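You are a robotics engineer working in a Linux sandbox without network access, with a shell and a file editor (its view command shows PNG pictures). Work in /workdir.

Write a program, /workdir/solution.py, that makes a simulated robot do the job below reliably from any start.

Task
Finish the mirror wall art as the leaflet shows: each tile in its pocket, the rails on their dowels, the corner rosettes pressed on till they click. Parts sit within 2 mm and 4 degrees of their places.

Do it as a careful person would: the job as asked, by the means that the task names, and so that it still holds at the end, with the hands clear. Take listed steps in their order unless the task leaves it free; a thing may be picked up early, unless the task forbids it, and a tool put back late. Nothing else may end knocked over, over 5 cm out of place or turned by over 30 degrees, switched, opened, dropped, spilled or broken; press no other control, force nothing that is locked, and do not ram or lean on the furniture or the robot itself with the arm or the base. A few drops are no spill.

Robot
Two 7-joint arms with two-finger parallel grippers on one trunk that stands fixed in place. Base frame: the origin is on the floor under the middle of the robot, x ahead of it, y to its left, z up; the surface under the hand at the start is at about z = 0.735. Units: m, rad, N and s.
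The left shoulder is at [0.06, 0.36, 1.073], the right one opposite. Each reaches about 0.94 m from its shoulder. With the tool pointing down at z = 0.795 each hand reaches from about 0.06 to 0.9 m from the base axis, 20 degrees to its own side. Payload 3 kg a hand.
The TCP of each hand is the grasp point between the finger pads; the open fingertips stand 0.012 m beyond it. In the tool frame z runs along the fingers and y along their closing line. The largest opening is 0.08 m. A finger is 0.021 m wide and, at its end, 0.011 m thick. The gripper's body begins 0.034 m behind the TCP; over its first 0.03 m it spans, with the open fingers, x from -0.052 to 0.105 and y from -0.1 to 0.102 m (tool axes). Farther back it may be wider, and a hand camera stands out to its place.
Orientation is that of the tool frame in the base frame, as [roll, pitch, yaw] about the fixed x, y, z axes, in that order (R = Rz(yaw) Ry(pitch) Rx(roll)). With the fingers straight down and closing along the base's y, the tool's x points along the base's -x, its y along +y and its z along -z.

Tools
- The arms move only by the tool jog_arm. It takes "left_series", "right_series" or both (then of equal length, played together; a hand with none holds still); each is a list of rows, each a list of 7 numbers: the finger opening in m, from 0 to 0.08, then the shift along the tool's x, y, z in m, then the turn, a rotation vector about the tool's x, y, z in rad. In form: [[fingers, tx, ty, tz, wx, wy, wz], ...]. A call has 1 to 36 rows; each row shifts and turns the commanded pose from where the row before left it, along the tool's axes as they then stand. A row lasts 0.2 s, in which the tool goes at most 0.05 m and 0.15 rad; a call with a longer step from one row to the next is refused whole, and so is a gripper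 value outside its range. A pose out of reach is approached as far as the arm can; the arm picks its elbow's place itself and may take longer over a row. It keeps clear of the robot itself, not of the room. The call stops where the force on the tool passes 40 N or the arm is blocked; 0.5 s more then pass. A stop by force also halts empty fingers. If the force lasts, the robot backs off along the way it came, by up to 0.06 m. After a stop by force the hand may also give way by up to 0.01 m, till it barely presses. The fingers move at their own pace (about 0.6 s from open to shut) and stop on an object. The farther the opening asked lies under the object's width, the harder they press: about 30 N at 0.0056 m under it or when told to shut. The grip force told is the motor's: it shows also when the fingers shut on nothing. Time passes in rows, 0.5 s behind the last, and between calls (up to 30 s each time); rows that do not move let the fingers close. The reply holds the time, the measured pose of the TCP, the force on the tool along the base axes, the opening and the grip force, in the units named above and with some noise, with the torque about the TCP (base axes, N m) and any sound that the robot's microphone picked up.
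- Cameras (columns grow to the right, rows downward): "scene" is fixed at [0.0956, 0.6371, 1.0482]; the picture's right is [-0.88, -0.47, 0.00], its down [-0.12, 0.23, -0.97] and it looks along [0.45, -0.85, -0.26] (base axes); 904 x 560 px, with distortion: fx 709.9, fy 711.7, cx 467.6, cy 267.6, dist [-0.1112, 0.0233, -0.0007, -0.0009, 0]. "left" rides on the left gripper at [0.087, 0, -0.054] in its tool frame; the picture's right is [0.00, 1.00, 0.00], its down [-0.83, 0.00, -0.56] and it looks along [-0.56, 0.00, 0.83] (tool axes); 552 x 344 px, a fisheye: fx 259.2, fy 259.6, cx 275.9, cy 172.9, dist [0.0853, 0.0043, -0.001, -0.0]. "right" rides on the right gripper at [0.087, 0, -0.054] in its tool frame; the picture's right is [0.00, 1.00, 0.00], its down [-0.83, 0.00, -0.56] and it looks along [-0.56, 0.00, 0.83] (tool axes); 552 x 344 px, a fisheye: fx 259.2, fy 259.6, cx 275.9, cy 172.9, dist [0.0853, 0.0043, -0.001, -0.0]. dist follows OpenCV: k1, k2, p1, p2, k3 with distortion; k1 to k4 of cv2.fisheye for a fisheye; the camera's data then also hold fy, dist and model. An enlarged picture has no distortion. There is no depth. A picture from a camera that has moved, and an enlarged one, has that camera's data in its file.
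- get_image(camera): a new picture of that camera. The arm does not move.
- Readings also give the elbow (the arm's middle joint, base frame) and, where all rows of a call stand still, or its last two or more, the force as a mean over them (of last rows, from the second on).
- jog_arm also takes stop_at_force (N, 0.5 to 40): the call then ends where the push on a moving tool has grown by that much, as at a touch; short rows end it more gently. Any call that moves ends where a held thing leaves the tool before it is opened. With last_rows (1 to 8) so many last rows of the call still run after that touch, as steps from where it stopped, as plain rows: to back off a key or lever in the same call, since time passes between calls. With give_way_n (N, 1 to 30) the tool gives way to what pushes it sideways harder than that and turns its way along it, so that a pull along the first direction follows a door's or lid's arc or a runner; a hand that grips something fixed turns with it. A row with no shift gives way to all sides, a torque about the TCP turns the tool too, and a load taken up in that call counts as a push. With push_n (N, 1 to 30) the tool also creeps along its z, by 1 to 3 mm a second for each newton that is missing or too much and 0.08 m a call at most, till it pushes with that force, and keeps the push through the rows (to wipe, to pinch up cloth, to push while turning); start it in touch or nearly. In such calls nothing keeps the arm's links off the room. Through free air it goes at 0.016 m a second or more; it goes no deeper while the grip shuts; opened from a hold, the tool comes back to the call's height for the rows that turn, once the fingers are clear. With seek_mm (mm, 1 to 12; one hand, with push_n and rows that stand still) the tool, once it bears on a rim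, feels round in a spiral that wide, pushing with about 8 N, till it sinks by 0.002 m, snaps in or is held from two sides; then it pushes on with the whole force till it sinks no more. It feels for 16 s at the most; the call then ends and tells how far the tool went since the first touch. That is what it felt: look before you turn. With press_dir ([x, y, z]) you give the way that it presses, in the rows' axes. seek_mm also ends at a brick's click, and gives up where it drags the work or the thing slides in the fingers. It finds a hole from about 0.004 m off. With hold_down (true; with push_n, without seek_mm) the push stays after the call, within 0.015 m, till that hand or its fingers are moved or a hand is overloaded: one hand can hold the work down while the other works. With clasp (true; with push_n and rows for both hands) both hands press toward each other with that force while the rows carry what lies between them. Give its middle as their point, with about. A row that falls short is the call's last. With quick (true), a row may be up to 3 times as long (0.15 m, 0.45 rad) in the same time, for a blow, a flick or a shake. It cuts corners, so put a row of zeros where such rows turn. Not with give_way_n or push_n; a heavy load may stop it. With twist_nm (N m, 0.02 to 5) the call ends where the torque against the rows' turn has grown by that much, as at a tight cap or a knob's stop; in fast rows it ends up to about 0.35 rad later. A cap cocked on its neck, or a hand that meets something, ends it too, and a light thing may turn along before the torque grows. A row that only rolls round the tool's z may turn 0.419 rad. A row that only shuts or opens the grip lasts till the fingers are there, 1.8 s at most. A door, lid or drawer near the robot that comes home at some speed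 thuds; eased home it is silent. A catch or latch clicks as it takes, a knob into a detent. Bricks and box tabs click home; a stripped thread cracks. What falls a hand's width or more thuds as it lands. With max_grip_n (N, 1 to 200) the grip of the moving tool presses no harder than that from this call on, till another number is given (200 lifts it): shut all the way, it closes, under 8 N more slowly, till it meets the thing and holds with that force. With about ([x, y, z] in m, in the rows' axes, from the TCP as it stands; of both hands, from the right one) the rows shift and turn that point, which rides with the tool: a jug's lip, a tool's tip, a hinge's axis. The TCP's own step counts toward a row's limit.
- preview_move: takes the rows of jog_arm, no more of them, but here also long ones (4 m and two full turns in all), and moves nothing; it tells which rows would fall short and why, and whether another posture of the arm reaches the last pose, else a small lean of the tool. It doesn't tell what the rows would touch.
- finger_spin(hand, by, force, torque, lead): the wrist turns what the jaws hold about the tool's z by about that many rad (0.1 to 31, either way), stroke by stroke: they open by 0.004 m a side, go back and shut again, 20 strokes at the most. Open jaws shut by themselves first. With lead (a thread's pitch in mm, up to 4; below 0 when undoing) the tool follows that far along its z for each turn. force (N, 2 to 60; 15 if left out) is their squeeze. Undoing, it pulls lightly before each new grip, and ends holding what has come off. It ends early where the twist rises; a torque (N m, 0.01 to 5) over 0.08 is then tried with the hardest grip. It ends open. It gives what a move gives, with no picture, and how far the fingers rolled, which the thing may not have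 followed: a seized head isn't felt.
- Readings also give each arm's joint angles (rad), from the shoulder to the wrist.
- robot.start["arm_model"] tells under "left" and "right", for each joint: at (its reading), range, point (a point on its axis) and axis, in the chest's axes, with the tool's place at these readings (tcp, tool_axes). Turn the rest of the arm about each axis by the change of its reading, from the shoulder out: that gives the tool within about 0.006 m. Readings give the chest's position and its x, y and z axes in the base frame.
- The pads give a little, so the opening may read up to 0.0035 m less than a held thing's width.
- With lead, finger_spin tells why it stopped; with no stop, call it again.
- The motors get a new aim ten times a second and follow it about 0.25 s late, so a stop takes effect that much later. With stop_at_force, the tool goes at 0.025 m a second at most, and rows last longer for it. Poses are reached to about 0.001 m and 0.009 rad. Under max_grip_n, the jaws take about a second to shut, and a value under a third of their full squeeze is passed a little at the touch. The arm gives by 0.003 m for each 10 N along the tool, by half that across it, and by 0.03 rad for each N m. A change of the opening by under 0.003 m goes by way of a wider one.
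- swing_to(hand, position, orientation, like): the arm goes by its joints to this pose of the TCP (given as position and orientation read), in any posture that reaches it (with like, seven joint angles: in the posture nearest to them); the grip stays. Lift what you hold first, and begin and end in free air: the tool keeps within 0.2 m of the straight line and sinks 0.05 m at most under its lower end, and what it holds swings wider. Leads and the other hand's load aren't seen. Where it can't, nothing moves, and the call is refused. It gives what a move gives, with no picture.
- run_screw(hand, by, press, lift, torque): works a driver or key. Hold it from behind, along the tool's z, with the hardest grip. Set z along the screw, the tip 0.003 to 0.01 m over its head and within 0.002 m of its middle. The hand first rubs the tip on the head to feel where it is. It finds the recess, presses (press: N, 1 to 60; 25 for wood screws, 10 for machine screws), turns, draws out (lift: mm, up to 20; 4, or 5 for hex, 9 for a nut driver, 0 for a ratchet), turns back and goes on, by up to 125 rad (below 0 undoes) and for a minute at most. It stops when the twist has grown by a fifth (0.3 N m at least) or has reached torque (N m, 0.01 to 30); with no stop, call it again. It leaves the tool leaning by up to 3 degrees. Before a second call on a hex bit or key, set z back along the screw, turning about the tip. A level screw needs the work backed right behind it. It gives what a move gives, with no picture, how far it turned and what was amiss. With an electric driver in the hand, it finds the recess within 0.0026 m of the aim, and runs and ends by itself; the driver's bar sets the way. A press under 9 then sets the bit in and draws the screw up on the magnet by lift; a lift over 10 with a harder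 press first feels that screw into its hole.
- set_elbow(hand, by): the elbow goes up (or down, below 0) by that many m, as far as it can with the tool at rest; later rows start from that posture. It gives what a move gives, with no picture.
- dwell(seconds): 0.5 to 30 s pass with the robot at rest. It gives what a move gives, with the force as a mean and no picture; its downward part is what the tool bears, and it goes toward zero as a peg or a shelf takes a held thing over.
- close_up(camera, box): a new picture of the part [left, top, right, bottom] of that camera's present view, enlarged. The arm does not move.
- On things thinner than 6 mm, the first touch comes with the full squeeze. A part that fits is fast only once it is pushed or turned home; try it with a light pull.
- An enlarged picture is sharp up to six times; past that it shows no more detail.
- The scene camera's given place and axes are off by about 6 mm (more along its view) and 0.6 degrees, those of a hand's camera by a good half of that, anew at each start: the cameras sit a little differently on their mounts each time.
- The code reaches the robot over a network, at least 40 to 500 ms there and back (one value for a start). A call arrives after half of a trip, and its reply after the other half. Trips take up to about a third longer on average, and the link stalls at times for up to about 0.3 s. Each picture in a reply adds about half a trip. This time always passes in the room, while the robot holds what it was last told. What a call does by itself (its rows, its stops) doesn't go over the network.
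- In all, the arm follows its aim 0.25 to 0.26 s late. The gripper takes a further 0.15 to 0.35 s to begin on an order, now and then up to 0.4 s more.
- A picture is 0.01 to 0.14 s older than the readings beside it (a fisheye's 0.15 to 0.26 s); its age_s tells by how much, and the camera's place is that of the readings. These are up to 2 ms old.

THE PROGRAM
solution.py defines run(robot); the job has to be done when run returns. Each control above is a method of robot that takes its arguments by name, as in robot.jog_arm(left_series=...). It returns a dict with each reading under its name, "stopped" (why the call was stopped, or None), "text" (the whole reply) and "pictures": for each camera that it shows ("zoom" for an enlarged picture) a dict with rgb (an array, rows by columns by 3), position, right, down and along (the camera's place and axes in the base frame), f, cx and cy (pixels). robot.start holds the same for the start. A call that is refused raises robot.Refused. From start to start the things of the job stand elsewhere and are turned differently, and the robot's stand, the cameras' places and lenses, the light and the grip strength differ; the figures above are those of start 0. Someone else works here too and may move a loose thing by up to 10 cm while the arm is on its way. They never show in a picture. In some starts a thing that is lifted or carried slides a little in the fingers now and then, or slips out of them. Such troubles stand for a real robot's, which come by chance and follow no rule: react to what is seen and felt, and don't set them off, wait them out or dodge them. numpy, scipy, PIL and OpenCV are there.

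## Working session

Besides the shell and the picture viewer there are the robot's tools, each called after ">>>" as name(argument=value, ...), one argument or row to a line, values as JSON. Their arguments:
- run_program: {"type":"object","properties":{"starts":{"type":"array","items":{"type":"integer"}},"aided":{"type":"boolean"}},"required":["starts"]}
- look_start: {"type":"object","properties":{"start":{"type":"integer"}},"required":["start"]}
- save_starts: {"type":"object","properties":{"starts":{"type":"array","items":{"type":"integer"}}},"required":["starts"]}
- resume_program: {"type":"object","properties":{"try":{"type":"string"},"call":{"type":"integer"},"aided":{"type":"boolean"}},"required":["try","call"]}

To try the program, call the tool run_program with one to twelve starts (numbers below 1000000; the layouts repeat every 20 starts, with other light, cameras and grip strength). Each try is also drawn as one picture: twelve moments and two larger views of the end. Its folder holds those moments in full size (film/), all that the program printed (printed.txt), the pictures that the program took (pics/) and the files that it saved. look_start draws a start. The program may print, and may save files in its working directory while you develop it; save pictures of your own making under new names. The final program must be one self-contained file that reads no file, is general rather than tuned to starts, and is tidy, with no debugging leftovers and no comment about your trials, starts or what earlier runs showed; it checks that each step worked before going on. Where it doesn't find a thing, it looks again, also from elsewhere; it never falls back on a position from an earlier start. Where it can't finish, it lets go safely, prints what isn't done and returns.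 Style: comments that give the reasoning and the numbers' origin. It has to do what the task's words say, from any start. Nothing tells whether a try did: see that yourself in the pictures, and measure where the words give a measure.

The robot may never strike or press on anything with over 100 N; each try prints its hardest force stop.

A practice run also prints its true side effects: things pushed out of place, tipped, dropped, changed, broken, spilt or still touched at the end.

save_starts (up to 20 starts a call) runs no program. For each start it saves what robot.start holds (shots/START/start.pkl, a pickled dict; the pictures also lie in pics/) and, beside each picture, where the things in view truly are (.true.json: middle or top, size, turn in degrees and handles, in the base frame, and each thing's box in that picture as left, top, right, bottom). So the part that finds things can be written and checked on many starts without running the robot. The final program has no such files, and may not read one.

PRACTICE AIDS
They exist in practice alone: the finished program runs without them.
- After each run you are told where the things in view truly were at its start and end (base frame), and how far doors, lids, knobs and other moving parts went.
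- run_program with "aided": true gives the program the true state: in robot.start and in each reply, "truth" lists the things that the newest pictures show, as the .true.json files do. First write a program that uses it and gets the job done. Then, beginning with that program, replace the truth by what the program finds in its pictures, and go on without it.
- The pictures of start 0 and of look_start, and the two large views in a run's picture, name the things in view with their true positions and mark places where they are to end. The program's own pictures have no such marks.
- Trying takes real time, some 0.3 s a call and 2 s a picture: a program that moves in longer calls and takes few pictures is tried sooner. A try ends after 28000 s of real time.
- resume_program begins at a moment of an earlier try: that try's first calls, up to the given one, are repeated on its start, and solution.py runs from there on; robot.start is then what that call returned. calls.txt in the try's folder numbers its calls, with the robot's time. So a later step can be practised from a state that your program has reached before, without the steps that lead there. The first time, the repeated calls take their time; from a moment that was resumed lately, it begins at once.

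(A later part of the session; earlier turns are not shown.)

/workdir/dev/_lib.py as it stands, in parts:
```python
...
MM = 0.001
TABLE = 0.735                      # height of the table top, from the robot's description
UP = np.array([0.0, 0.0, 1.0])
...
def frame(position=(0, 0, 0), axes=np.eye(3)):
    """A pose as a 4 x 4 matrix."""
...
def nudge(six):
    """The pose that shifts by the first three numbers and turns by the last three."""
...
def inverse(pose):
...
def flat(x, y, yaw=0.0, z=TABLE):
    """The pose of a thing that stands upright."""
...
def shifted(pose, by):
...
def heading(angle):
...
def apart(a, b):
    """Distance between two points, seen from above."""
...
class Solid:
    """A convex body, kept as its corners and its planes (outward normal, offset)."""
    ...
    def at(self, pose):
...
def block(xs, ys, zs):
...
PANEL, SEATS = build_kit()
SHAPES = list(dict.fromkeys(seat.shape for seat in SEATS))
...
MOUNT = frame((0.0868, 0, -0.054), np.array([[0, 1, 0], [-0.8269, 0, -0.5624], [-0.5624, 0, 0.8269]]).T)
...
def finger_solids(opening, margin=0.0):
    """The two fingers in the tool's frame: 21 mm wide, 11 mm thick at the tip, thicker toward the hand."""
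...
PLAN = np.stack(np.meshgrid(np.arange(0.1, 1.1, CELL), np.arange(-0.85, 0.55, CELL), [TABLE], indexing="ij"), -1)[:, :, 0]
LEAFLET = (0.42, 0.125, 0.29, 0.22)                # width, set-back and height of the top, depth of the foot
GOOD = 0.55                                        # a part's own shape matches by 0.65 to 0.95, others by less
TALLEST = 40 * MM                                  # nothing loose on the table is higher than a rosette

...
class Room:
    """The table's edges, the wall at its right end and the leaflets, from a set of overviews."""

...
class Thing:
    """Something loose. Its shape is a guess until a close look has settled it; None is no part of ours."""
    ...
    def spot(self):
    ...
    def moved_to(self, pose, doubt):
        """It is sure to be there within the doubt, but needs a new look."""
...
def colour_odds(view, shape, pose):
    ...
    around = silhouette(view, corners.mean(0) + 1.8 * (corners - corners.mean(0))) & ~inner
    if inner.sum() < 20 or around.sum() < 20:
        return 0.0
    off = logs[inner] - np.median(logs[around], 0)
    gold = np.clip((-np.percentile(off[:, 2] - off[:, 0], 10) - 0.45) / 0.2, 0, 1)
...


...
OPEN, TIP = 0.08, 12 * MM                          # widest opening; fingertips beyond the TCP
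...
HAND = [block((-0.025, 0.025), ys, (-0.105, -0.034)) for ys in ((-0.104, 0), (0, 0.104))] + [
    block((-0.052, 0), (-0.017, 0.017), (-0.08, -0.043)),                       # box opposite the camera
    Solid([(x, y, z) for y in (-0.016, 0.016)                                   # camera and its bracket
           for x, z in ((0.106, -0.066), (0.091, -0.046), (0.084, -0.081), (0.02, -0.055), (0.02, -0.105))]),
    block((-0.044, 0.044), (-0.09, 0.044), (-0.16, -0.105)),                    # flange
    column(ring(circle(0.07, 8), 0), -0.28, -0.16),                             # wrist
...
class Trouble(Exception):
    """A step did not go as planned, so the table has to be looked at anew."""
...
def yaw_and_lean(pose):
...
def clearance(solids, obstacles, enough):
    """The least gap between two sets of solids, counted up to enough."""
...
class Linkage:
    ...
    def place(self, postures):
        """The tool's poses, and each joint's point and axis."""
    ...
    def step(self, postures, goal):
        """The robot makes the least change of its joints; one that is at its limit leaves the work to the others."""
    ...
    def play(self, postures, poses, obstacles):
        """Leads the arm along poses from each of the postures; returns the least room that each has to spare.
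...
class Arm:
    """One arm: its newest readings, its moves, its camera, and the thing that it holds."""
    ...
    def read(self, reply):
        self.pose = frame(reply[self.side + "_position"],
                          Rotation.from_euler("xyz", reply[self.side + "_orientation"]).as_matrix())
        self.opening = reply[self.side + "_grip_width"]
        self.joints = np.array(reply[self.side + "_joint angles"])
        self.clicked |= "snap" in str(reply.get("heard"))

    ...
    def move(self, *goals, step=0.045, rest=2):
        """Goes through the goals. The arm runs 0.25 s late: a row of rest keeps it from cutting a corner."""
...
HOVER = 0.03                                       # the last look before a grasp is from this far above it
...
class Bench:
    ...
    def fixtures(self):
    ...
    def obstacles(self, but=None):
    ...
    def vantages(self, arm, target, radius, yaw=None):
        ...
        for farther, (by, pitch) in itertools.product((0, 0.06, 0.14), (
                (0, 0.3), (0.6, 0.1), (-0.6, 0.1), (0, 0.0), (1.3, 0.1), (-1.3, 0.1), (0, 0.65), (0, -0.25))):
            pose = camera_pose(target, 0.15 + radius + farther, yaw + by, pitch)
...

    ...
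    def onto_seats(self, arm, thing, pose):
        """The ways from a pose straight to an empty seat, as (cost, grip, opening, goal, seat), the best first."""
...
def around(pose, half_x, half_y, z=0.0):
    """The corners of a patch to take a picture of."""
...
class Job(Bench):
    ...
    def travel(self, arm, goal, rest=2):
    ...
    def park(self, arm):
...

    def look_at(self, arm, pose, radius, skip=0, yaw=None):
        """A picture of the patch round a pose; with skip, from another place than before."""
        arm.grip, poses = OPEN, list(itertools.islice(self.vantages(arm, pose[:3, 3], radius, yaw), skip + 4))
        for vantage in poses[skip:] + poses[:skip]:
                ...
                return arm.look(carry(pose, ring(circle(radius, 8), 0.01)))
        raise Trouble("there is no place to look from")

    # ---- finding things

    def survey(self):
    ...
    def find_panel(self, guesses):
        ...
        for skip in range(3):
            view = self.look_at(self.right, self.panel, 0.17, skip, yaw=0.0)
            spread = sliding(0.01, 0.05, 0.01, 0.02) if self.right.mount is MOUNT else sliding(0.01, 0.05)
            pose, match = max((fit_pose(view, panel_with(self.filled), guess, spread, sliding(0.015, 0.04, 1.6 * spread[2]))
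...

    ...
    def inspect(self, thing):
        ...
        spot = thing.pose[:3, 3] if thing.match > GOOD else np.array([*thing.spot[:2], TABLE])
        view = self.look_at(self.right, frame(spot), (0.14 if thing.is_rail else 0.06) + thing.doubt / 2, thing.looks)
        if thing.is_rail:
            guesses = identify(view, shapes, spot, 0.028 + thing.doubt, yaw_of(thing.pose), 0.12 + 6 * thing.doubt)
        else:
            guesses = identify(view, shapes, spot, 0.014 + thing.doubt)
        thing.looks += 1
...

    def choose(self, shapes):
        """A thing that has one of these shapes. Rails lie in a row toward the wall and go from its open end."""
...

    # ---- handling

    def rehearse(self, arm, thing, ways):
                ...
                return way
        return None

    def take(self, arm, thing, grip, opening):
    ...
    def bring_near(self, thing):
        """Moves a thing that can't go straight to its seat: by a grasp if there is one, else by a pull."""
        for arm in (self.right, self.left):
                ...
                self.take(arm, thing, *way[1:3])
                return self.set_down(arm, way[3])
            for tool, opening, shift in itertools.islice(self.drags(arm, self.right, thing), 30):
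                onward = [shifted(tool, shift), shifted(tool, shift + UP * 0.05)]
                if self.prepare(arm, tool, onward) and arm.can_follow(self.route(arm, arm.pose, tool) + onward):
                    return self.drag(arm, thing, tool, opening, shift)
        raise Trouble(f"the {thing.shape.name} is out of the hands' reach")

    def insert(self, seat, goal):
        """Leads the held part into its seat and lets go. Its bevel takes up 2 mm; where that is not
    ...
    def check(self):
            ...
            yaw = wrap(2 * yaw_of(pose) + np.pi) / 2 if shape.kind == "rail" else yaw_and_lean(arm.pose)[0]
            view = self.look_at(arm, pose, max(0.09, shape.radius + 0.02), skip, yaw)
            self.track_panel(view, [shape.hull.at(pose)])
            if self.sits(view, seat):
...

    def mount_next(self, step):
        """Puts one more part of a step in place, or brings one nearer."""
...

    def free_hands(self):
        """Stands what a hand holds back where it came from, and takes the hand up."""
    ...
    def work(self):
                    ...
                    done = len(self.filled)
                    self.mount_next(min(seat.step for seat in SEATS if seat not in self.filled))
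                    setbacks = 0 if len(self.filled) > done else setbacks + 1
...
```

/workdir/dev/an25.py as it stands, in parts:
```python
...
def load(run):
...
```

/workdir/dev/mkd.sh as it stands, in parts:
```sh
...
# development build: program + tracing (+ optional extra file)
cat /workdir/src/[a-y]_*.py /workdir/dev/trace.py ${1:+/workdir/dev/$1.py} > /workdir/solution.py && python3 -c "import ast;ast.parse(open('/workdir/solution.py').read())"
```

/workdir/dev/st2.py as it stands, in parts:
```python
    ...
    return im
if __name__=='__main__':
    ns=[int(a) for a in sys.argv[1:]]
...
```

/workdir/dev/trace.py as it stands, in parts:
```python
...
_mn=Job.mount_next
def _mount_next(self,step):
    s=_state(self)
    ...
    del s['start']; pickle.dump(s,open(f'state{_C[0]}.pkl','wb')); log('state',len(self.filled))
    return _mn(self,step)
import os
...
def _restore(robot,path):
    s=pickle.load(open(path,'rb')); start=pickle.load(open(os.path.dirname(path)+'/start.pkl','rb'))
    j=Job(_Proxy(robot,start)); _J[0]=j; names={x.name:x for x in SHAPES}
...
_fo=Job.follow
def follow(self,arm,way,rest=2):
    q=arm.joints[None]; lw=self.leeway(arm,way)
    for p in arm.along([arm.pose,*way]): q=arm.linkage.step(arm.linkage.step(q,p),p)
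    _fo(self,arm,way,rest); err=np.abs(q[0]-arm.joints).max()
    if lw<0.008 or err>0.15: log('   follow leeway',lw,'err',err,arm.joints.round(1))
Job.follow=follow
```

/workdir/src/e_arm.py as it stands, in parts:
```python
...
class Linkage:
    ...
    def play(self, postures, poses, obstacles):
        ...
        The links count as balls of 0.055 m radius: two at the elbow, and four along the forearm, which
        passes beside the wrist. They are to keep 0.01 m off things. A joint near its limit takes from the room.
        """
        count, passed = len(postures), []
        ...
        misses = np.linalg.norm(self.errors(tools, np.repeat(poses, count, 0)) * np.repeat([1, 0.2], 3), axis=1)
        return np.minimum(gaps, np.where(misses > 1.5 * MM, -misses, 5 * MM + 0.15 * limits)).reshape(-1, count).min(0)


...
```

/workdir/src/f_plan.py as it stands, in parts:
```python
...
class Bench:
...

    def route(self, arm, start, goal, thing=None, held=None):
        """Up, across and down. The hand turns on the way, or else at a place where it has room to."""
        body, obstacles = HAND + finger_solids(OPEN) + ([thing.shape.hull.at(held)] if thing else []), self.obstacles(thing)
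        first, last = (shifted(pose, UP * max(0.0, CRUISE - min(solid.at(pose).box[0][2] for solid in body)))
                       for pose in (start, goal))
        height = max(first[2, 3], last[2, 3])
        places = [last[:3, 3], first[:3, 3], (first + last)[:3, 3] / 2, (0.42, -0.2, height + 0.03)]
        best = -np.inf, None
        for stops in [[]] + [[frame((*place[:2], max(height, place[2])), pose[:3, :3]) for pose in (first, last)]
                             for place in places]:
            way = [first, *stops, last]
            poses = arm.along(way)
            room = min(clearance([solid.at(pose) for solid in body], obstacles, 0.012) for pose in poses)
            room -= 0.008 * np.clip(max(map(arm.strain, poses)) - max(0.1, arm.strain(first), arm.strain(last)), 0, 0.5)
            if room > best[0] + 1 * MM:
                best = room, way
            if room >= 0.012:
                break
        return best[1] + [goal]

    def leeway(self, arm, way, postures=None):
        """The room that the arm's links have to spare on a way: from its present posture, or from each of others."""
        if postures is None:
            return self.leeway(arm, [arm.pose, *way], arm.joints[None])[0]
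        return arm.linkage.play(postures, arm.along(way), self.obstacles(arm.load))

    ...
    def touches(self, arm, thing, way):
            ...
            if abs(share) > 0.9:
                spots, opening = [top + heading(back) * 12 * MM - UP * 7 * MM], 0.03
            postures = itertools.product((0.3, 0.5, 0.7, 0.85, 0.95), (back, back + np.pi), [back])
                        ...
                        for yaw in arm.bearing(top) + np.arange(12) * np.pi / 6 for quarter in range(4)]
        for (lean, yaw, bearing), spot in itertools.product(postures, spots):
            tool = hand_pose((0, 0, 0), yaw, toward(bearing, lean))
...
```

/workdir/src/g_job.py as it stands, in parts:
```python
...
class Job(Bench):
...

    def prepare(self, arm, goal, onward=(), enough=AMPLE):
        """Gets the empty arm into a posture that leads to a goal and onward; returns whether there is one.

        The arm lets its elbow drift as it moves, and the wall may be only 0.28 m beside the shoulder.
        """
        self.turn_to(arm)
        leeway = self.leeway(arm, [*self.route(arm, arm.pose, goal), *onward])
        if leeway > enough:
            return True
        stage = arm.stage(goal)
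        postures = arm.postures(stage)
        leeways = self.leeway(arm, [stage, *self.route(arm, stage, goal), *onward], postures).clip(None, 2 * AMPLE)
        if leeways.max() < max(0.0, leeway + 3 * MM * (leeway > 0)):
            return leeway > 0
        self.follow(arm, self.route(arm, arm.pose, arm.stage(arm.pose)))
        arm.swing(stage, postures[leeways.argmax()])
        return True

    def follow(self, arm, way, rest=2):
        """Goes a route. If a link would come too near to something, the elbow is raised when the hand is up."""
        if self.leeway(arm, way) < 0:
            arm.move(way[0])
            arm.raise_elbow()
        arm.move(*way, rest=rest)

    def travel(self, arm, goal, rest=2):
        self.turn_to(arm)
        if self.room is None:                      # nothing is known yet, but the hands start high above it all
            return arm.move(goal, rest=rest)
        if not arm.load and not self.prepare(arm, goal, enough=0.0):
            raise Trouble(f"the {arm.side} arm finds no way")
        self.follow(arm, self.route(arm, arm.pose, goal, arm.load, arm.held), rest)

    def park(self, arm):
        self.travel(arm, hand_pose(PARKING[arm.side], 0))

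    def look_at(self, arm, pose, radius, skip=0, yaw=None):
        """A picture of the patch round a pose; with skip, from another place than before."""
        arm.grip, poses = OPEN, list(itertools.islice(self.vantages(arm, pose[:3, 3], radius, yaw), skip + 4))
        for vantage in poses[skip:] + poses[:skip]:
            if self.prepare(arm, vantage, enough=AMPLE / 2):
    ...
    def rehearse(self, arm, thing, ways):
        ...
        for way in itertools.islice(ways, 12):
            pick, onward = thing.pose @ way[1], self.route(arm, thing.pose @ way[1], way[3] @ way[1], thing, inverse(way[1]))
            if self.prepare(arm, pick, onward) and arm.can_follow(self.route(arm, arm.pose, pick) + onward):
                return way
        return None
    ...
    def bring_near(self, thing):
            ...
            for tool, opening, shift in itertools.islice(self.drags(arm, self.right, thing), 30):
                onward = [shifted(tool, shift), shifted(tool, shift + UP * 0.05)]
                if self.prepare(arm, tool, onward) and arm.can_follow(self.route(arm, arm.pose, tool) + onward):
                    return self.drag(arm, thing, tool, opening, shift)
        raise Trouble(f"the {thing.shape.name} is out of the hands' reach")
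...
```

```bash
cd /workdir/dev; cat > _e.py <<'E'
from ed import *
rep('d_survey.py','''GOOD = 0.55                                        # a part's own shape matches by 0.65 to 0.95, others by less
''','''GOOD = 0.53                                        # a part's own shape matches by 0.6 to 0.95, foreign things by under 0.5
''','''    if inner.sum() < 20 or around.sum() < 20:
        return 0.0
''','''    if inner.sum() < 20 or around.sum() < 20 or np.median(view.rgb[inner, 1]) > 220:      # glare has no colour
        return 0.0
''')
rep('f_plan.py','''                (0, 0.3), (0.6, 0.1), (-0.6, 0.1), (0, 0.0), (1.3, 0.1), (-1.3, 0.1), (0, 0.65), (0, -0.25))):''',
'''                (0, 0.3), (0.6, 0.1), (-0.6, 0.1), (0, 0.0), (1.3, 0.1), (-1.3, 0.1), (0, 0.65), (0, -0.25),
                (2.2, 0.0), (0, 1.0), (1.0, 1.0))):''')
cut('g_job.py','    def choose(','    # ---- handling','''    def candidates(self, seats):
        """The things that belong in these seats, one by one. Rails lie in a row toward the wall and go from its open end."""
        needed, left = [seat.shape for seat in seats], list(self.things)
        rails = needed[0].kind == "rail"

        def promise(thing):
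            if thing.settled or thing.is_rail != rails:
                return thing.match * (thing.shape in needed)
            # Glare may have hidden a thing's shape, but nothing that lies among our parts is left out.
            guesses = [match - 2 * (thing.match - match) for match, shape, _ in thing.guesses if shape in needed]
            return max([match for match in guesses if match > GOOD - 0.1] + [0.01 / apart(thing.spot, self.panel[:3, 3])])

        while needed and any(map(promise, left)):
            thing = max(filter(promise, left), key=lambda thing: min(promise(thing), GOOD) + 0.01 * (thing.spot[1] if rails else promise(thing)))
            if thing.settled:
                left.remove(thing)
                needed.remove(thing.shape)
                yield thing
            else:
                self.inspect(thing)

''')
cut('g_job.py','    def mount_next(','    def free_hands(','''    def mount_next(self):
        """Puts one more part of the leaflet's present step in place, or else brings one nearer."""
        empty, awkward = [seat for seat in SEATS if seat not in self.filled], []
        for thing in self.candidates([seat for seat in empty if seat.step == empty[0].step]):
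            way = self.rehearse(self.right, thing, self.onto_seats(self.right, thing, thing.pose))
            if way:
                return self.mount(thing, *way[1:])
            awkward.append(thing)
        if not any(self.bring_near(thing) for thing in awkward):
            raise Trouble(f"no part for step {empty[0].step} is " + ("within reach" if awkward else "found"))

    def mount(self, thing, grip, opening, goal, seat):
        self.take(self.right, thing, grip, opening)
        self.insert(seat, goal)
        self.things.remove(thing)
        if not self.check():
            raise Trouble(f"the {seat.shape.name} is not in its seat")

''')
rep('g_job.py','self.mount_next(min(seat.step for seat in SEATS if seat not in self.filled))','self.mount_next()',
'''        """Moves a thing that can't go straight to its seat: by a grasp if there is one, else by a pull."""''',
'''        """Moves a thing that can't go straight to its seat, by a grasp or else by a pull; returns whether it could."""''',
'''                return self.set_down(arm, way[3])
''','''                self.set_down(arm, way[3])
                return True
''','''                    return self.drag(arm, thing, tool, opening, shift)
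        raise Trouble(f"the {thing.shape.name} is out of the hands' reach")
''','''                    self.drag(arm, thing, tool, opening, shift)
                    return True
        return False
''','''        view = self.look_at(self.right, frame(spot), (0.14 if thing.is_rail else 0.06) + thing.doubt / 2, thing.looks)
        if thing.is_rail:
''','''        view = self.look_at(self.right, frame(spot), (0.14 if thing.is_rail else 0.06) + thing.doubt / 2, thing.looks)
        if view is None:
            guesses = []
        elif thing.is_rail:
''','''        """A picture of the patch round a pose; with skip, from another place than before."""''',
'''        """A picture of the patch round a pose, if the hand gets there; with skip, from another place than before."""''',
'''        raise Trouble("there is no place to look from")
''','''        return None
''','''            view = self.look_at(self.right, self.panel, 0.17, skip, yaw=0.0)
''','''            view = self.look_at_panel(self.panel, 0.17, skip, 0.0)
''','''            view = self.look_at(arm, pose, max(0.09, shape.radius + 0.02), skip, yaw)
''','''            view = self.look_at_panel(pose, max(0.09, shape.radius + 0.02), skip, yaw)
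''','''    # ---- finding things
''','''    def look_at_panel(self, pose, radius, skip, yaw):
        view = self.look_at(pose, radius, skip, yaw)
        if view is None:
            raise Trouble("there is no place to look at the panel from")
        return view

    # ---- finding things
''','''def look_at(self, arm, pose, radius, skip=0, yaw=None):''','''def look_at(self, pose, radius, skip, yaw=None):''',
'''        arm.grip, poses = OPEN, list(''','''        arm = self.right
        arm.grip, poses = OPEN, list(''','self.look_at(self.right, frame(spot)','self.look_at(frame(spot)')
s=open('trace.py').read().replace('def _mount_next(self,step):','def _mount_next(self):').replace('return _mn(self,step)','return _mn(self)')
open('trace.py','w').write(s)
E
python3 _e.py
cat > kin2.py <<'E'
"offline kinematic run of the job on the surveyed layouts"
from st2 import *
from fake import truth
import _lib as L,time,io
NAMES={x.name:x for x in SHAPES}
class Bot:
    class Refused(Exception): pass
    def __init__(s,n):
        s.start=pickle.load(open(rundir(n)+'/start.pkl','rb')); s.out=[]; s.worst=1; s.hand=1; s.swings=0; s.raises=0
    def reply(s):
        r=dict(stopped=None)
        for a in (s.j.left,s.j.right):
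            p=s.pose[a.side]; r.update({a.side+'_position':p[:3,3],a.side+'_orientation':Rotation.from_matrix(p[:3,:3]).as_euler('xyz'),a.side+'_grip_width':a.load.shape.width if a.load else a.grip,a.side+'_joint angles':s.q[a.side][0]})
        return r
    def jog_arm(s,**k):
        side='left' if 'left_series' in k else 'right'; a=getattr(s.j,side); poses=[s.pose[side]]
        for row in k[side+'_series']: poses.append(poses[-1]@nudge(np.array(row[1:])))
        lw=a.linkage.play(s.q[side],poses,s.j.obstacles(a.load))[0]
        for p in poses: s.q[side]=a.linkage.step(a.linkage.step(s.q[side],p),p)
        s.pose[side]=poses[-1]
        body=HAND+([a.load.shape.hull.at(a.held)] if a.load else [])
        h=min(clearance([b.at(p) for b in body],s.j.fixtures(),.02) for p in poses)
        if lw<0 or h<0.003: s.out.append(f'  !! {side} leeway {lw:.3f} hand {h:.3f} to {poses[-1][:3,3].round(2)} q {s.q[side][0].round(1)} load {a.load and a.load.shape.name}')
        s.worst=min(s.worst,lw); return s.reply()
    def swing_to(s,hand,position,orientation,like):
        s.q[hand]=np.array([like]); s.pose[hand]=frame(position,Rotation.from_euler('xyz',orientation).as_matrix()); s.swings+=1; return s.reply()
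    def set_elbow(s,hand,by):
        a=getattr(s.j,hand); q=s.q[hand]; p=s.pose[hand]; s.raises+=1
        for _ in range(30):
            c=np.vstack([q+d*np.array([-1,0,1,0,1,0,0]) for d in (0,.08,-.08)]); c=a.linkage.step(a.linkage.step(c,p),p); q=c[[a.linkage.place(c)[1][:,3,2].argmax()]]
        s.q[hand]=q; s.out.append('  raise elbow'); return s.reply()
    def preview_move(s,**k):
        if len(list(k.values())[0])>36: s.out.append('  preview too long'); raise s.Refused()
        return {}
def build(n):
    s=state(n); b=Bot(n); j=b.j=KJob(b); j.bot=b
    j.panel=s['panel']; j.room=r=Room.__new__(Room); j.working=j.right
    for k,v in s['room'].items(): setattr(r,k,np.unpackbits(v)[:PLAN.shape[0]*PLAN.shape[1]].reshape(PLAN.shape[:2])>0 if getattr(v,'dtype',0)==np.uint8 else v)
    r.wall=Solid(s['wall']); r.slab=block((-1,2),(-2,2),(0,TABLE)); r.leaflets=[Solid(c) for c in s['leaflets']]
    tr=[t for t in truth(n)]; done=set()
    for g,c,settled,looks,m,name,pose in s['things']:
        t=Thing([(a,NAMES[b_],p) for a,b_,p in g],Solid(c)); t.match,t.shape,t.pose=m,NAMES.get(name),pose
        near=min(tr,key=lambda x:apart(x['centre'],t.spot))
        if not(settled and name):
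            if apart(near['centre'],t.spot)<0.011 and 'panel' not in near['name']:
                sh=min(SHAPES,key=lambda x:abs(np.ptp(x.corners[:,0])-near['size'][0])+abs(x.width-near['size'][1])+(x.kind=='tile' and x.colour not in near['name']))
                t=Thing([(0.8,sh,flat(*near['centre'][:2],np.radians(near['yaw'])))])
            elif name=='rosette' and m>0.55: pass
            else: t.shape=None; t.guesses=[]; t.settled=True
        j.things.append(t)
    for a in (j.left,j.right): a.read(s[a.side]['reply']); a.mount=MOUNT.copy()
    b.q={a.side:a.joints[None] for a in (j.left,j.right)}; b.pose={a.side:a.pose for a in (j.left,j.right)}
    return j
Arm.look=lambda self,points=None:1
class KJob(Job):
    def survey(s): pass
    def inspect(s,t):
        v=s.look_at(t.pose,(0.14 if t.is_rail else 0.06)+t.doubt/2,0); t.settled=True; t.doubt=0
        if v is None: s.bot.out.append(f'  !! no vantage {t.shape.name} {t.spot.round(2)}')
    def take(s,arm,t,grip,opening):
        arm.grip=opening; s.travel(arm,shifted(t.pose@grip,UP*HOVER)); arm.move(t.pose@grip); arm.load,arm.held=t,inverse(grip)
        s.note=f"{t.shape.name} {t.spot[:2].round(2)} lean {np.linalg.norm(yaw_and_lean(arm.pose)[1]):.2f} open {(opening-t.shape.width)*1e3:.0f}"
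    def insert(s,seat,goal):
        a=s.right; s.travel(a,goal@inverse(a.held)); a.load=None; a.move(shifted(a.pose,UP*HOVER)); s.open_seat=seat
        if 'lean 0.00 open 12' not in s.note: s.bot.out.append(f'  {s.note} -> seat{SEATS.index(seat)}')
    def track_panel(s,*a): pass
    def sits(s,*a): return True
    def set_down(s,arm,goal):
        s.travel(arm,goal@inverse(arm.held)); arm.load.moved_to(goal,0); arm.load=None; arm.move(shifted(arm.pose,UP*HOVER)); s.bot.out.append(f'  FERRY {arm.side} {s.note} -> {goal[:2,3].round(2)}')
    def drag(s,arm,t,tool,opening,shift):
        arm.grip=opening; s.travel(arm,tool); arm.move(shifted(tool,shift)); arm.move(shifted(arm.pose,UP*.02))
        real=shift if opening or not t.is_rail else shift*min(1,0.011/abs(shift@t.pose[:3,1]))
        s.bot.out.append(f"  DRAG {arm.side} {t.shape.name} {t.spot[:2].round(3)} wall {(t.spot[1]-s.room.end+.002)*1e3:.0f} {'hook' if opening else 'press'} lean {np.linalg.norm(yaw_and_lean(tool)[1]):.2f} shift {(shift[:2]*1e3).round()}")
        t.moved_to(shifted(t.pose,real),0)
def one(n):
    j=build(n); t=time.process_time(); slow=0
    try:
        for k in range(40):
            if len(j.filled)==len(SEATS): break
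            t0=time.process_time(); j.mount_next(); slow=max(slow,time.process_time()-t0)
        j.park(j.working)
    except Trouble as e: j.bot.out.append(f'  TROUBLE {e}')
    return '\n'.join([f'L{n} filled {len(j.filled)} worst {j.bot.worst:.3f} swings {j.bot.swings} cpu {time.process_time()-t:.0f} slowest {slow:.0f}']+j.bot.out)
if __name__=='__main__':
    from multiprocessing import Pool
    for r in Pool(2).imap(one,[int(a) for a in sys.argv[1:]] or range(20)): print(r,flush=True)
E
OMP_NUM_THREADS=1 OPENBLAS_NUM_THREADS=1 timeout 560 python3 kin2.py 0 4 14 3 2>&1 | cut -c1-170
```

```text
L0 filled 18 worst 0.005 swings 4 cpu 21 slowest 2
  !! right leeway 0.066 hand -0.002 to [0.77 0.04 0.79] q [ 0.3  1.2  0.3  1.1 -0.4  0.7 -2.9] load None
  !! right leeway 0.054 hand -0.015 to [ 0.51 -0.25  0.82] q [ 0.5  0.3 -0.2  2.5  0.8  0.4  0.3] load gold tile 47 x 20
  gold tile 47 x 20 [0.77 0.04] lean 0.25 open 12 -> seat4
  DRAG right short rail [ 0.444 -0.598] wall 42 hook lean 0.85 shift [-29.  96.]
  raise elbow
L4 filled 18 worst -0.005 swings 19 cpu 28 slowest 2
  !! right leeway -0.003 hand 0.020 to [ 0.33 -0.17  0.77] q [ 1.1  0.3 -0.3  2.8  1.   0.1 -1.9] load silver tile 53 x 30
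  raise elbow
  DRAG right gold tile 47 x 20 [0.608 0.153] wall 794 press lean 0.45 shift [-71. -71.]
  !! right leeway -0.002 hand 0.020 to [ 0.31 -0.24  0.77] q [-1.4 -0.4  2.3  2.9  1.6  0.3  0.6] load black tile 55 x 24
  !! right leeway -0.002 hand 0.020 to [ 0.31 -0.24  0.8 ] q [-1.2 -0.2  2.   3.   1.2  0.2  0.9] load None
  !! right leeway -0.005 hand 0.020 to [ 0.48 -0.25  1.01] q [-0.6 -0.4  0.8  2.5  0.3  0.9  0.9] load None
  gold tile 58 x 24 [ 0.35 -0.01] lean 0.25 open 12 -> seat9
  long rail [ 0.42 -0.51] lean 0.50 open 12 -> seat11
  DRAG right short rail [ 0.428 -0.564] wall 77 hook lean 0.30 shift [ -9. 100.]
  !! right leeway -0.003 hand 0.020 to [ 0.48 -0.25  1.01] q [-0.5 -0.4  0.7  2.5  0.3  0.9 -0.4] load None
  DRAG right short rail [ 0.312 -0.623] wall 18 press lean 0.70 shift [83. 55.]
  DRAG right short rail [ 0.33  -0.611] wall 30 hook lean 0.95 shift [ -6. 100.]
  !! right leeway -0.002 hand 0.020 to [ 0.25 -0.11  0.81] q [ 1.5  0.  -0.5  3.   0.1  0.1 -0. ] load None
  rosette [ 0.58 -0.1 ] lean 0.50 open 12 -> seat15
L14 filled 3 worst -0.004 swings 1 cpu 6 slowest 3
  !! right leeway -0.004 hand 0.020 to [0.45 0.15 0.86] q [-1.7 -0.9  2.4  1.5  0.5  1.3 -0.3] load None
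  DRAG right black tile 61 x 30 [0.674 0.097] wall 687 press lean 0.45 shift [-69. -29.]
  !! right leeway -0.003 hand 0.020 to [ 0.48 -0.25  1.01] q [-0.7 -0.5  1.   2.5  0.5  1.   0.2] load None
  TROUBLE no part for step 2 is within reach
L3 filled 18 worst -0.002 swings 3 cpu 16 slowest 1
  !! right leeway -0.002 hand 0.020 to [ 0.78 -0.01  0.84] q [ 0.   1.1  0.7  1.2 -0.8  0.8  0.4] load None
  DRAG right silver tile 57 x 20 [0.831 0.016] wall 656 press lean 0.70 shift [-92. -38.]
  DRAG right gold tile 58 x 24 [ 0.732 -0.096] wall 544 press lean 0.20 shift [-53. -53.]
  gold tile 58 x 24 [ 0.68 -0.15] lean 0.25 open 12 -> seat9
  raise elbow
  DRAG right short rail [ 0.474 -0.539] wall 101 hook lean 0.30 shift [  3. 100.]
  DRAG right short rail [ 0.486 -0.597] wall 42 hook lean 0.70 shift [11. 99.]
```

```bash
cd /workdir/dev; cat > _e.py <<'E'
from ed import *
cut('f_plan.py','    def route(','    def leeway(','''    def route(self, arm, start, goal, thing=None, held=None):
        """Up, across and down, or None if there is no room. The hand turns on the way, or else at a place
        where it can: at either end, in the open, or drawn back from between the leaflets."""
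        body, obstacles = HAND + finger_solids(OPEN) + ([thing.shape.hull.at(held)] if thing else []), self.obstacles(thing)

        def room(poses):
            return min(clearance([solid.at(pose) for solid in body], obstacles, 0.012) for pose in poses)

        ends = first, last = [shifted(pose, UP * max(0.0, CRUISE - min(solid.at(pose).box[0][2] for solid in body)))
                              for pose in (start, goal)]
        height, strain = max(first[2, 3], last[2, 3]), max(0.1, *map(arm.strain, ends))
        places = [last[:3, 3], first[:3, 3], (first + last)[:3, 3] / 2, (0.42, -0.2, height + 0.03)]
        places += [end[:3, 3] - 0.2 * heading(bearing) for end in ends if end[0, 3] > 0.5 for bearing in (0, 0.35, -0.35)]
        best, chosen, most = -np.inf, None, room(ends)
        for stops in [[]] + [[frame((*place[:2], max(height, place[2])), end[:3, :3]) for end in ends] for place in places]:
            poses = arm.along([first, *stops, last])
            spare = room(poses)
            score = spare - 0.016 * np.clip(max(map(arm.strain, poses)) - strain, 0, 0.5)
            if spare > min(4 * MM, most - 1 * MM) and score > best + 1 * MM:
                best, chosen = score, [first, *stops, last, goal]
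            if best >= most:
                break
        return chosen

''')
rep('f_plan.py','''            spots = [top + heading(back) * 12 * MM - UP * 7 * MM], 0.03''' if 0 else '''                spots, opening = [top + heading(back) * 12 * MM - UP * 7 * MM], 0.03''',
'''                spots, opening = [top + heading(back) * by - UP * 7 * MM for by in (12 * MM, 9.5 * MM)], 0.03''',
'''        for (lean, yaw, bearing), spot in itertools.product(postures, spots):''','''        for spot, (lean, yaw, bearing) in itertools.product(spots, postures):''')
rep('e_arm.py','''        return np.minimum(gaps, np.where(misses > 1.5 * MM, -misses, 5 * MM + 0.15 * limits)).reshape(-1, count).min(0)
''','''        twists = np.maximum(0.015, 0.1 - 0.05 * np.abs(postures[:, 2]))
        return np.min([gaps, twists, 6 * MM + 0.15 * limits - 2 * misses], 0).reshape(-1, count).min(0)
''','''They are to keep 0.01 m off things. A joint near its limit takes from the room.
''','''They are to keep 0.01 m off things. A twisted upper arm and a joint near
        its limit count as little room, and a tool that falls short as none.
''')
cut('g_job.py','    def prepare(','    def park(','''    def prepare(self, arm, goal, onward=(), enough=AMPLE):
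        """Gets the empty arm into a posture that leads to a goal and onward; returns whether there is one.

        The arm lets its elbow drift as it moves, and the wall may be only 0.28 m beside the shoulder.
        """
        self.turn_to(arm)
        way, stage = self.route(arm, arm.pose, goal), arm.stage(goal)
        leeway = self.leeway(arm, [*way, *onward]) if way else -1.0
        way = leeway < enough and self.route(arm, stage, goal)
        if way:
            postures = arm.postures(stage)
            leeways = self.leeway(arm, [stage, *way, *onward], postures).clip(None, 2 * AMPLE)
            if leeways.max() > (leeway + 3 * MM if leeway > 0 else 0):
                self.follow(arm, arm.stage(arm.pose))
                arm.swing(stage, postures[leeways.argmax()])
                return True
        return leeway > 0

    def follow(self, arm, goal, rest=2):
        """Goes the route to a goal. If a link would come too near to something, the elbow is raised when the hand is up."""
        way = self.route(arm, arm.pose, goal, arm.load, arm.held)
        if not way:
            raise Trouble(f"the {arm.side} hand finds no way")
        if self.leeway(arm, way) < -5 * MM:
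            arm.move(way[0])
            arm.raise_elbow()
        arm.move(*way, rest=rest)

    def travel(self, arm, goal, rest=2):
        self.turn_to(arm)
        if self.room is None:                      # nothing is known yet, but the hands start high above it all
            return arm.move(goal, rest=rest)
        if not arm.load and not self.prepare(arm, goal, enough=0.0):
            raise Trouble(f"the {arm.side} arm finds no way")
        self.follow(arm, goal, rest)

    def can_do(self, arm, goal, onward):
        """Makes the arm ready to go to a goal and onward, if it can."""
        return bool(onward and self.prepare(arm, goal, onward) and arm.can_follow(self.route(arm, arm.pose, goal) + onward))

''')
rep('g_job.py','''            pick, onward = thing.pose @ way[1], self.route(arm, thing.pose @ way[1], way[3] @ way[1], thing, inverse(way[1]))
            if self.prepare(arm, pick, onward) and arm.can_follow(self.route(arm, arm.pose, pick) + onward):
''','''            pick = thing.pose @ way[1]
            if self.can_do(arm, pick, self.route(arm, pick, way[3] @ way[1], thing, inverse(way[1]))):
''','''                onward = [shifted(tool, shift), shifted(tool, shift + UP * 0.05)]
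                if self.prepare(arm, tool, onward) and arm.can_follow(self.route(arm, arm.pose, tool) + onward):
''','''                if self.can_do(arm, tool, [shifted(tool, shift), shifted(tool, shift + UP * 0.05)]):
''')
s=open('trace.py').read().replace('''def follow(self,arm,way,rest=2):
    q=arm.joints[None]; lw=self.leeway(arm,way)
    for p in arm.along([arm.pose,*way]): q=arm.linkage.step(arm.linkage.step(q,p),p)
    _fo(self,arm,way,rest); err=np.abs(q[0]-arm.joints).max()
    if lw<0.008 or err>0.15: log('   follow leeway',lw,'err',err,arm.joints.round(1))
Job.follow=follow
''','''_lw=Job.leeway; _LW=[1]
def leeway(self,arm,way,postures=None):
    r=_lw(self,arm,way,postures); _LW[0]=np.max(r); return r
Job.leeway=leeway
def follow(self,arm,goal,rest=2):
    _fo(self,arm,goal,rest)
    if _LW[0]<0.003: log('   follow leeway',_LW[0],arm.joints.round(1),'miss',np.linalg.norm(arm.position-goal[:3,3])*1e3)
Job.follow=follow
''')
open('trace.py','w').write(s)
E
python3 _e.py; export OMP_NUM_THREADS=1 OPENBLAS_NUM_THREADS=1;  timeout 570 python3 kin2.py 2>&1 | cut -c1-150 > kin2.txt; grep -v "\-> seat" kin2.txt
```

```text
L0 filled 18 worst 0.022 swings 2 cpu 21 slowest 3
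  DRAG right short rail [ 0.444 -0.598] wall 42 hook lean 0.85 shift [-29.  96.]
L1 filled 18 worst -0.009 swings 13 cpu 23 slowest 2
  DRAG right black tile 55 x 24 [0.61  0.095] wall 784 press lean 0.20 shift [-38. -92.]
  !! right leeway -0.009 hand 0.020 to [ 0.48 -0.25  1.01] q [ 1.2 -0.5 -0.9  2.5 -0.4  1.  -0.8] load None
  DRAG right short rail [ 0.466 -0.655] wall 34 hook lean 0.95 shift [-32.  95.]
L2 filled 18 worst 0.025 swings 3 cpu 26 slowest 2
  DRAG right silver tile 57 x 20 [0.745 0.125] wall 765 press lean 0.70 shift [-100.    0.]
  DRAG right short rail [ 0.546 -0.556] wall 84 hook lean 0.30 shift [  1. 100.]
  DRAG right short rail [ 0.54  -0.613] wall 27 press lean 0.70 shift [79. 62.]
  DRAG right short rail [ 0.557 -0.599] wall 41 hook lean 0.85 shift [-14.  99.]
L3 filled 18 worst 0.015 swings 3 cpu 20 slowest 1
  DRAG right silver tile 57 x 20 [0.831 0.016] wall 656 press lean 0.70 shift [-92. -38.]
  DRAG right gold tile 58 x 24 [ 0.732 -0.096] wall 544 press lean 0.20 shift [-53. -53.]
  DRAG right short rail [ 0.474 -0.539] wall 101 hook lean 0.30 shift [  3. 100.]
  DRAG right short rail [ 0.486 -0.597] wall 42 hook lean 0.70 shift [11. 99.]
L4 filled 18 worst -0.192 swings 27 cpu 37 slowest 3
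  !! right leeway -0.015 hand 0.020 to [ 0.48 -0.25  1.01] q [-0.8 -0.5  1.   2.5  0.5  1.  -1.9] load None
  !! right leeway -0.192 hand 0.020 to [ 0.39 -0.2   0.9 ] q [ 2.8  0.3 -2.2  2.8 -0.1  0.6 -1.2] load None
  DRAG right gold tile 47 x 20 [0.608 0.153] wall 794 press lean 0.45 shift [-71. -71.]
  !! right leeway -0.007 hand 0.020 to [ 0.48 -0.25  1.01] q [-0.5 -0.4  0.7  2.5  0.3  0.9  0.9] load None
  DRAG right short rail [ 0.428 -0.564] wall 77 hook lean 0.30 shift [ -9. 100.]
  DRAG right short rail [ 0.312 -0.623] wall 18 press lean 0.95 shift [83. 55.]
  DRAG right short rail [ 0.33  -0.611] wall 30 hook lean 0.95 shift [ -6. 100.]
L5 filled 18 worst 0.027 swings 1 cpu 20 slowest 2
  FERRY right gold tile 58 x 24 [0.72 0.1 ] lean 0.50 open 12 -> [0.68 0.13]
  DRAG right short rail [ 0.505 -0.562] wall 78 hook lean 0.30 shift [ -8. 100.]
L6 filled 18 worst -0.026 swings 22 cpu 33 slowest 4
  raise elbow
  !! right leeway -0.002 hand 0.020 to [0.47 0.14 0.86] q [-1.6 -1.   2.2  1.5  0.7  1.4 -0.4] load None
  raise elbow
  DRAG right silver tile 53 x 30 [ 0.555 -0.   ] wall 590 press lean 0.20 shift [-53. -53.]
  !! right leeway -0.026 hand 0.020 to [ 0.38 -0.18  0.9 ] q [-0.6 -0.5  1.3  2.7  0.3  0.7 -1.4] load None
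  DRAG right short rail [ 0.392 -0.482] wall 108 hook lean 0.30 shift [ -3. 100.]
  DRAG right short rail [ 0.377 -0.535] wall 55 hook lean 0.50 shift [-16.  99.]
  FERRY right rosette [0.65 0.09] lean 0.25 open 12 -> [0.59 0.1 ]
  !! right leeway -0.009 hand 0.020 to [ 0.48 -0.25  1.01] q [-1.9  0.5  2.2  2.5 -0.5  1.   1. ] load None
L7 filled 18 worst 0.003 swings 10 cpu 21 slowest 2
  DRAG right gold tile 58 x 24 [0.7   0.119] wall 759 press lean 0.20 shift [-71. -71.]
  DRAG right short rail [ 0.441 -0.585] wall 55 hook lean 0.50 shift [ -8. 100.]
L8 filled 6 worst 0.065 swings 0 cpu 17 slowest 1
  TROUBLE no part for step 3 is within reach
L9 filled 18 worst -0.021 swings 8 cpu 22 slowest 1
  !! right leeway -0.017 hand 0.018 to [ 0.48 -0.25  1.01] q [-1.6  0.7  2.   2.5 -0.8  1.1 -0. ] load None
  DRAG right black tile 55 x 24 [0.558 0.221] wall 861 press lean 0.20 shift [-38. -92.]
  !! right leeway -0.021 hand 0.020 to [ 0.48 -0.25  1.01] q [ 1.4 -0.6 -1.1  2.5 -0.6  1.  -0.7] load None
  DRAG right short rail [ 0.445 -0.549] wall 91 hook lean 0.30 shift [-17.  98.]
  DRAG right short rail [ 0.432 -0.613] wall 27 hook lean 0.95 shift [  6. 100.]
L10 filled 18 worst 0.016 swings 1 cpu 18 slowest 1
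  DRAG right silver tile 45 x 24 [0.782 0.093] wall 784 press lean 0.70 shift [-71. -71.]
  DRAG right short rail [ 0.517 -0.633] wall 57 hook lean 0.50 shift [  4. 100.]
L11 filled 18 worst -0.077 swings 13 cpu 33 slowest 7
  !! right leeway -0.017 hand 0.020 to [ 0.48 -0.25  1.01] q [-1.8  0.5  2.1  2.5 -0.5  1.  -1.1] load None
  raise elbow
  raise elbow
  !! right leeway -0.035 hand 0.020 to [ 0.48 -0.25  1.01] q [-1.8  0.5  2.1  2.5 -0.5  1.  -1.1] load None
  raise elbow
  FERRY right short rail [ 0.31 -0.48] lean 0.00 open 12 -> [ 0.35 -0.47]
  raise elbow
  !! right leeway -0.077 hand 0.008 to [ 0.48 -0.25  1.01] q [-2.4  0.3  2.7  2.5 -0.2  0.9 -1. ] load None
  DRAG right short rail [ 0.314 -0.561] wall 29 hook lean 0.95 shift [  5. 100.]
  raise elbow
L12 filled 13 worst -0.030 swings 19 cpu 220 slowest 22
  raise elbow
  DRAG right gold tile 60 x 30 [0.262 0.064] wall 654 press lean 0.20 shift [ 69. -29.]
  raise elbow
  !! right leeway -0.002 hand 0.020 to [ 0.48 -0.25  1.01] q [-0.6 -0.4  0.8  2.5  0.4  0.9 -1.7] load None
  raise elbow
  !! right leeway -0.030 hand 0.020 to [ 0.48 -0.25  1.01] q [-1.8  0.6  2.1  2.5 -0.6  1.  -0.7] load None
  !! right leeway -0.004 hand 0.011 to [ 0.35 -0.32  0.77] q [ 1.1  0.3 -0.8  2.8  0.7  0.5 -0.4] load short rail
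  DRAG right long rail [ 0.37 -0.39] wall 201 press lean 0.30 shift [97. 25.]
  DRAG right long rail [ 0.382 -0.425] wall 165 press lean 0.70 shift [-87.  50.]
  DRAG right long rail [ 0.363 -0.414] wall 176 press lean 0.70 shift [-87.  50.]
  DRAG right long rail [ 0.344 -0.403] wall 187 press lean 0.30 shift [87. 50.]
  DRAG right long rail [ 0.363 -0.392] wall 198 press lean 0.30 shift [65. 37.]
  DRAG right long rail [ 0.382 -0.381] wall 209 press lean 0.30 shift [97. 26.]
  DRAG right long rail [ 0.423 -0.37 ] wall 220 press lean 0.30 shift [97. 26.]
  DRAG right long rail [ 0.464 -0.359] wall 231 press lean 0.30 shift [26. 15.]
  DRAG right long rail [ 0.483 -0.348] wall 242 press lean 0.30 shift [29.  8.]
  DRAG right short rail [ 0.45  -0.521] wall 69 hook lean 0.30 shift [  2. 100.]
  TROUBLE no part for step 5 is within reach
L13 filled 18 worst -0.060 swings 18 cpu 25 slowest 2
  raise elbow
  raise elbow
  raise elbow
  !! right leeway -0.028 hand 0.020 to [ 0.48 -0.25  1.01] q [-2.   0.5  2.2  2.5 -0.4  1.  -0.9] load None
  !! right leeway -0.017 hand 0.020 to [ 0.33 -0.51  0.76] q [-2.9 -0.4  2.9  2.9  1.  -0.2  0.6] load None
  !! right leeway -0.017 hand 0.020 to [ 0.33 -0.41  0.76] q [-2.4 -0.4  2.7  3.   0.9 -0.2  1. ] load None
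  DRAG right short rail [ 0.331 -0.489] wall 102 hook lean 0.30 shift [ -5. 100.]
  DRAG right short rail [ 0.38  -0.554] wall 36 hook lean 0.95 shift [-30.  95.]
  !! right leeway -0.060 hand 0.020 to [ 0.25 -0.31  0.81] q [-1.  -0.2  1.3  3.   0.5  0.8 -0.2] load None
L14 filled 3 worst 0.015 swings 2 cpu 8 slowest 4
  DRAG right black tile 61 x 30 [0.674 0.097] wall 687 press lean 0.45 shift [-69. -29.]
  TROUBLE no part for step 2 is within reach
L15 filled 18 worst -0.055 swings 10 cpu 20 slowest 2
  raise elbow
  DRAG right black tile 40 x 20 [ 0.604 -0.289] wall 350 press lean 0.20 shift [-38.  92.]
  !! right leeway -0.055 hand 0.020 to [ 0.48 -0.25  1.01] q [-1.9  0.5  2.2  2.5 -0.5  1.  -1.2] load None
  DRAG right short rail [ 0.41  -0.589] wall 51 hook lean 0.50 shift [  1. 100.]
L16 filled 18 worst -0.014 swings 7 cpu 21 slowest 2
  DRAG right black tile 55 x 24 [0.37  0.108] wall 799 press lean 0.20 shift [ 38. -92.]
  FERRY right short rail [ 0.43 -0.6 ] lean 0.50 open 12 -> [ 0.44 -0.5 ]
  !! right leeway -0.014 hand 0.020 to [ 0.48 -0.25  1.01] q [ 1.2 -0.5 -0.9  2.5 -0.4  1.   0.1] load None
L17 filled 18 worst -0.017 swings 13 cpu 20 slowest 1
  DRAG right black tile 61 x 30 [0.678 0.139] wall 779 press lean 0.20 shift [-71. -71.]
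  !! right leeway -0.008 hand 0.020 to [ 0.48 -0.25  1.01] q [-1.9  0.5  2.2  2.5 -0.5  1.  -1.2] load None
  DRAG right silver tile 45 x 24 [0.556 0.205] wall 845 press lean 0.20 shift [-38. -92.]
  DRAG right long rail [ 0.447 -0.431] wall 209 press lean 0.30 shift [-65.  37.]
  DRAG right short rail [ 0.361 -0.578] wall 61 hook lean 0.30 shift [24. 97.]
  !! right leeway -0.017 hand 0.020 to [ 0.31 -0.34  0.81] q [-1.  -0.2  1.2  3.   0.4  0.5 -0.3] load None
L18 filled 18 worst -0.017 swings 25 cpu 22 slowest 2
  !! right leeway -0.011 hand 0.020 to [ 0.48 -0.25  1.01] q [ 2.4  0.5 -2.2  2.5  0.5  1.  -1.8] load None
  !! right leeway -0.001 hand 0.020 to [ 0.48 -0.25  1.01] q [-0.7 -0.5  1.   2.5  0.5  1.  -1.6] load None
  !! right leeway -0.017 hand 0.020 to [ 0.48 -0.25  1.01] q [-0.7 -0.5  0.9  2.5  0.5  1.   0.8] load None
  DRAG right silver tile 45 x 24 [0.626 0.147] wall 786 press lean 0.20 shift [-38. -92.]
  DRAG right short rail [ 0.323 -0.54 ] wall 100 hook lean 0.30 shift [26. 97.]
  DRAG right short rail [ 0.376 -0.622] wall 18 press lean 0.95 shift [-84.  55.]
  DRAG right short rail [ 0.357 -0.61 ] wall 30 hook lean 0.95 shift [  5. 100.]
L19 filled 18 worst 0.015 swings 4 cpu 16 slowest 1
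  DRAG right silver tile 57 x 20 [0.629 0.205] wall 844 press lean 0.20 shift [-71. -71.]
  DRAG right short rail [ 0.521 -0.591] wall 49 hook lean 0.50 shift [23. 97.]
```

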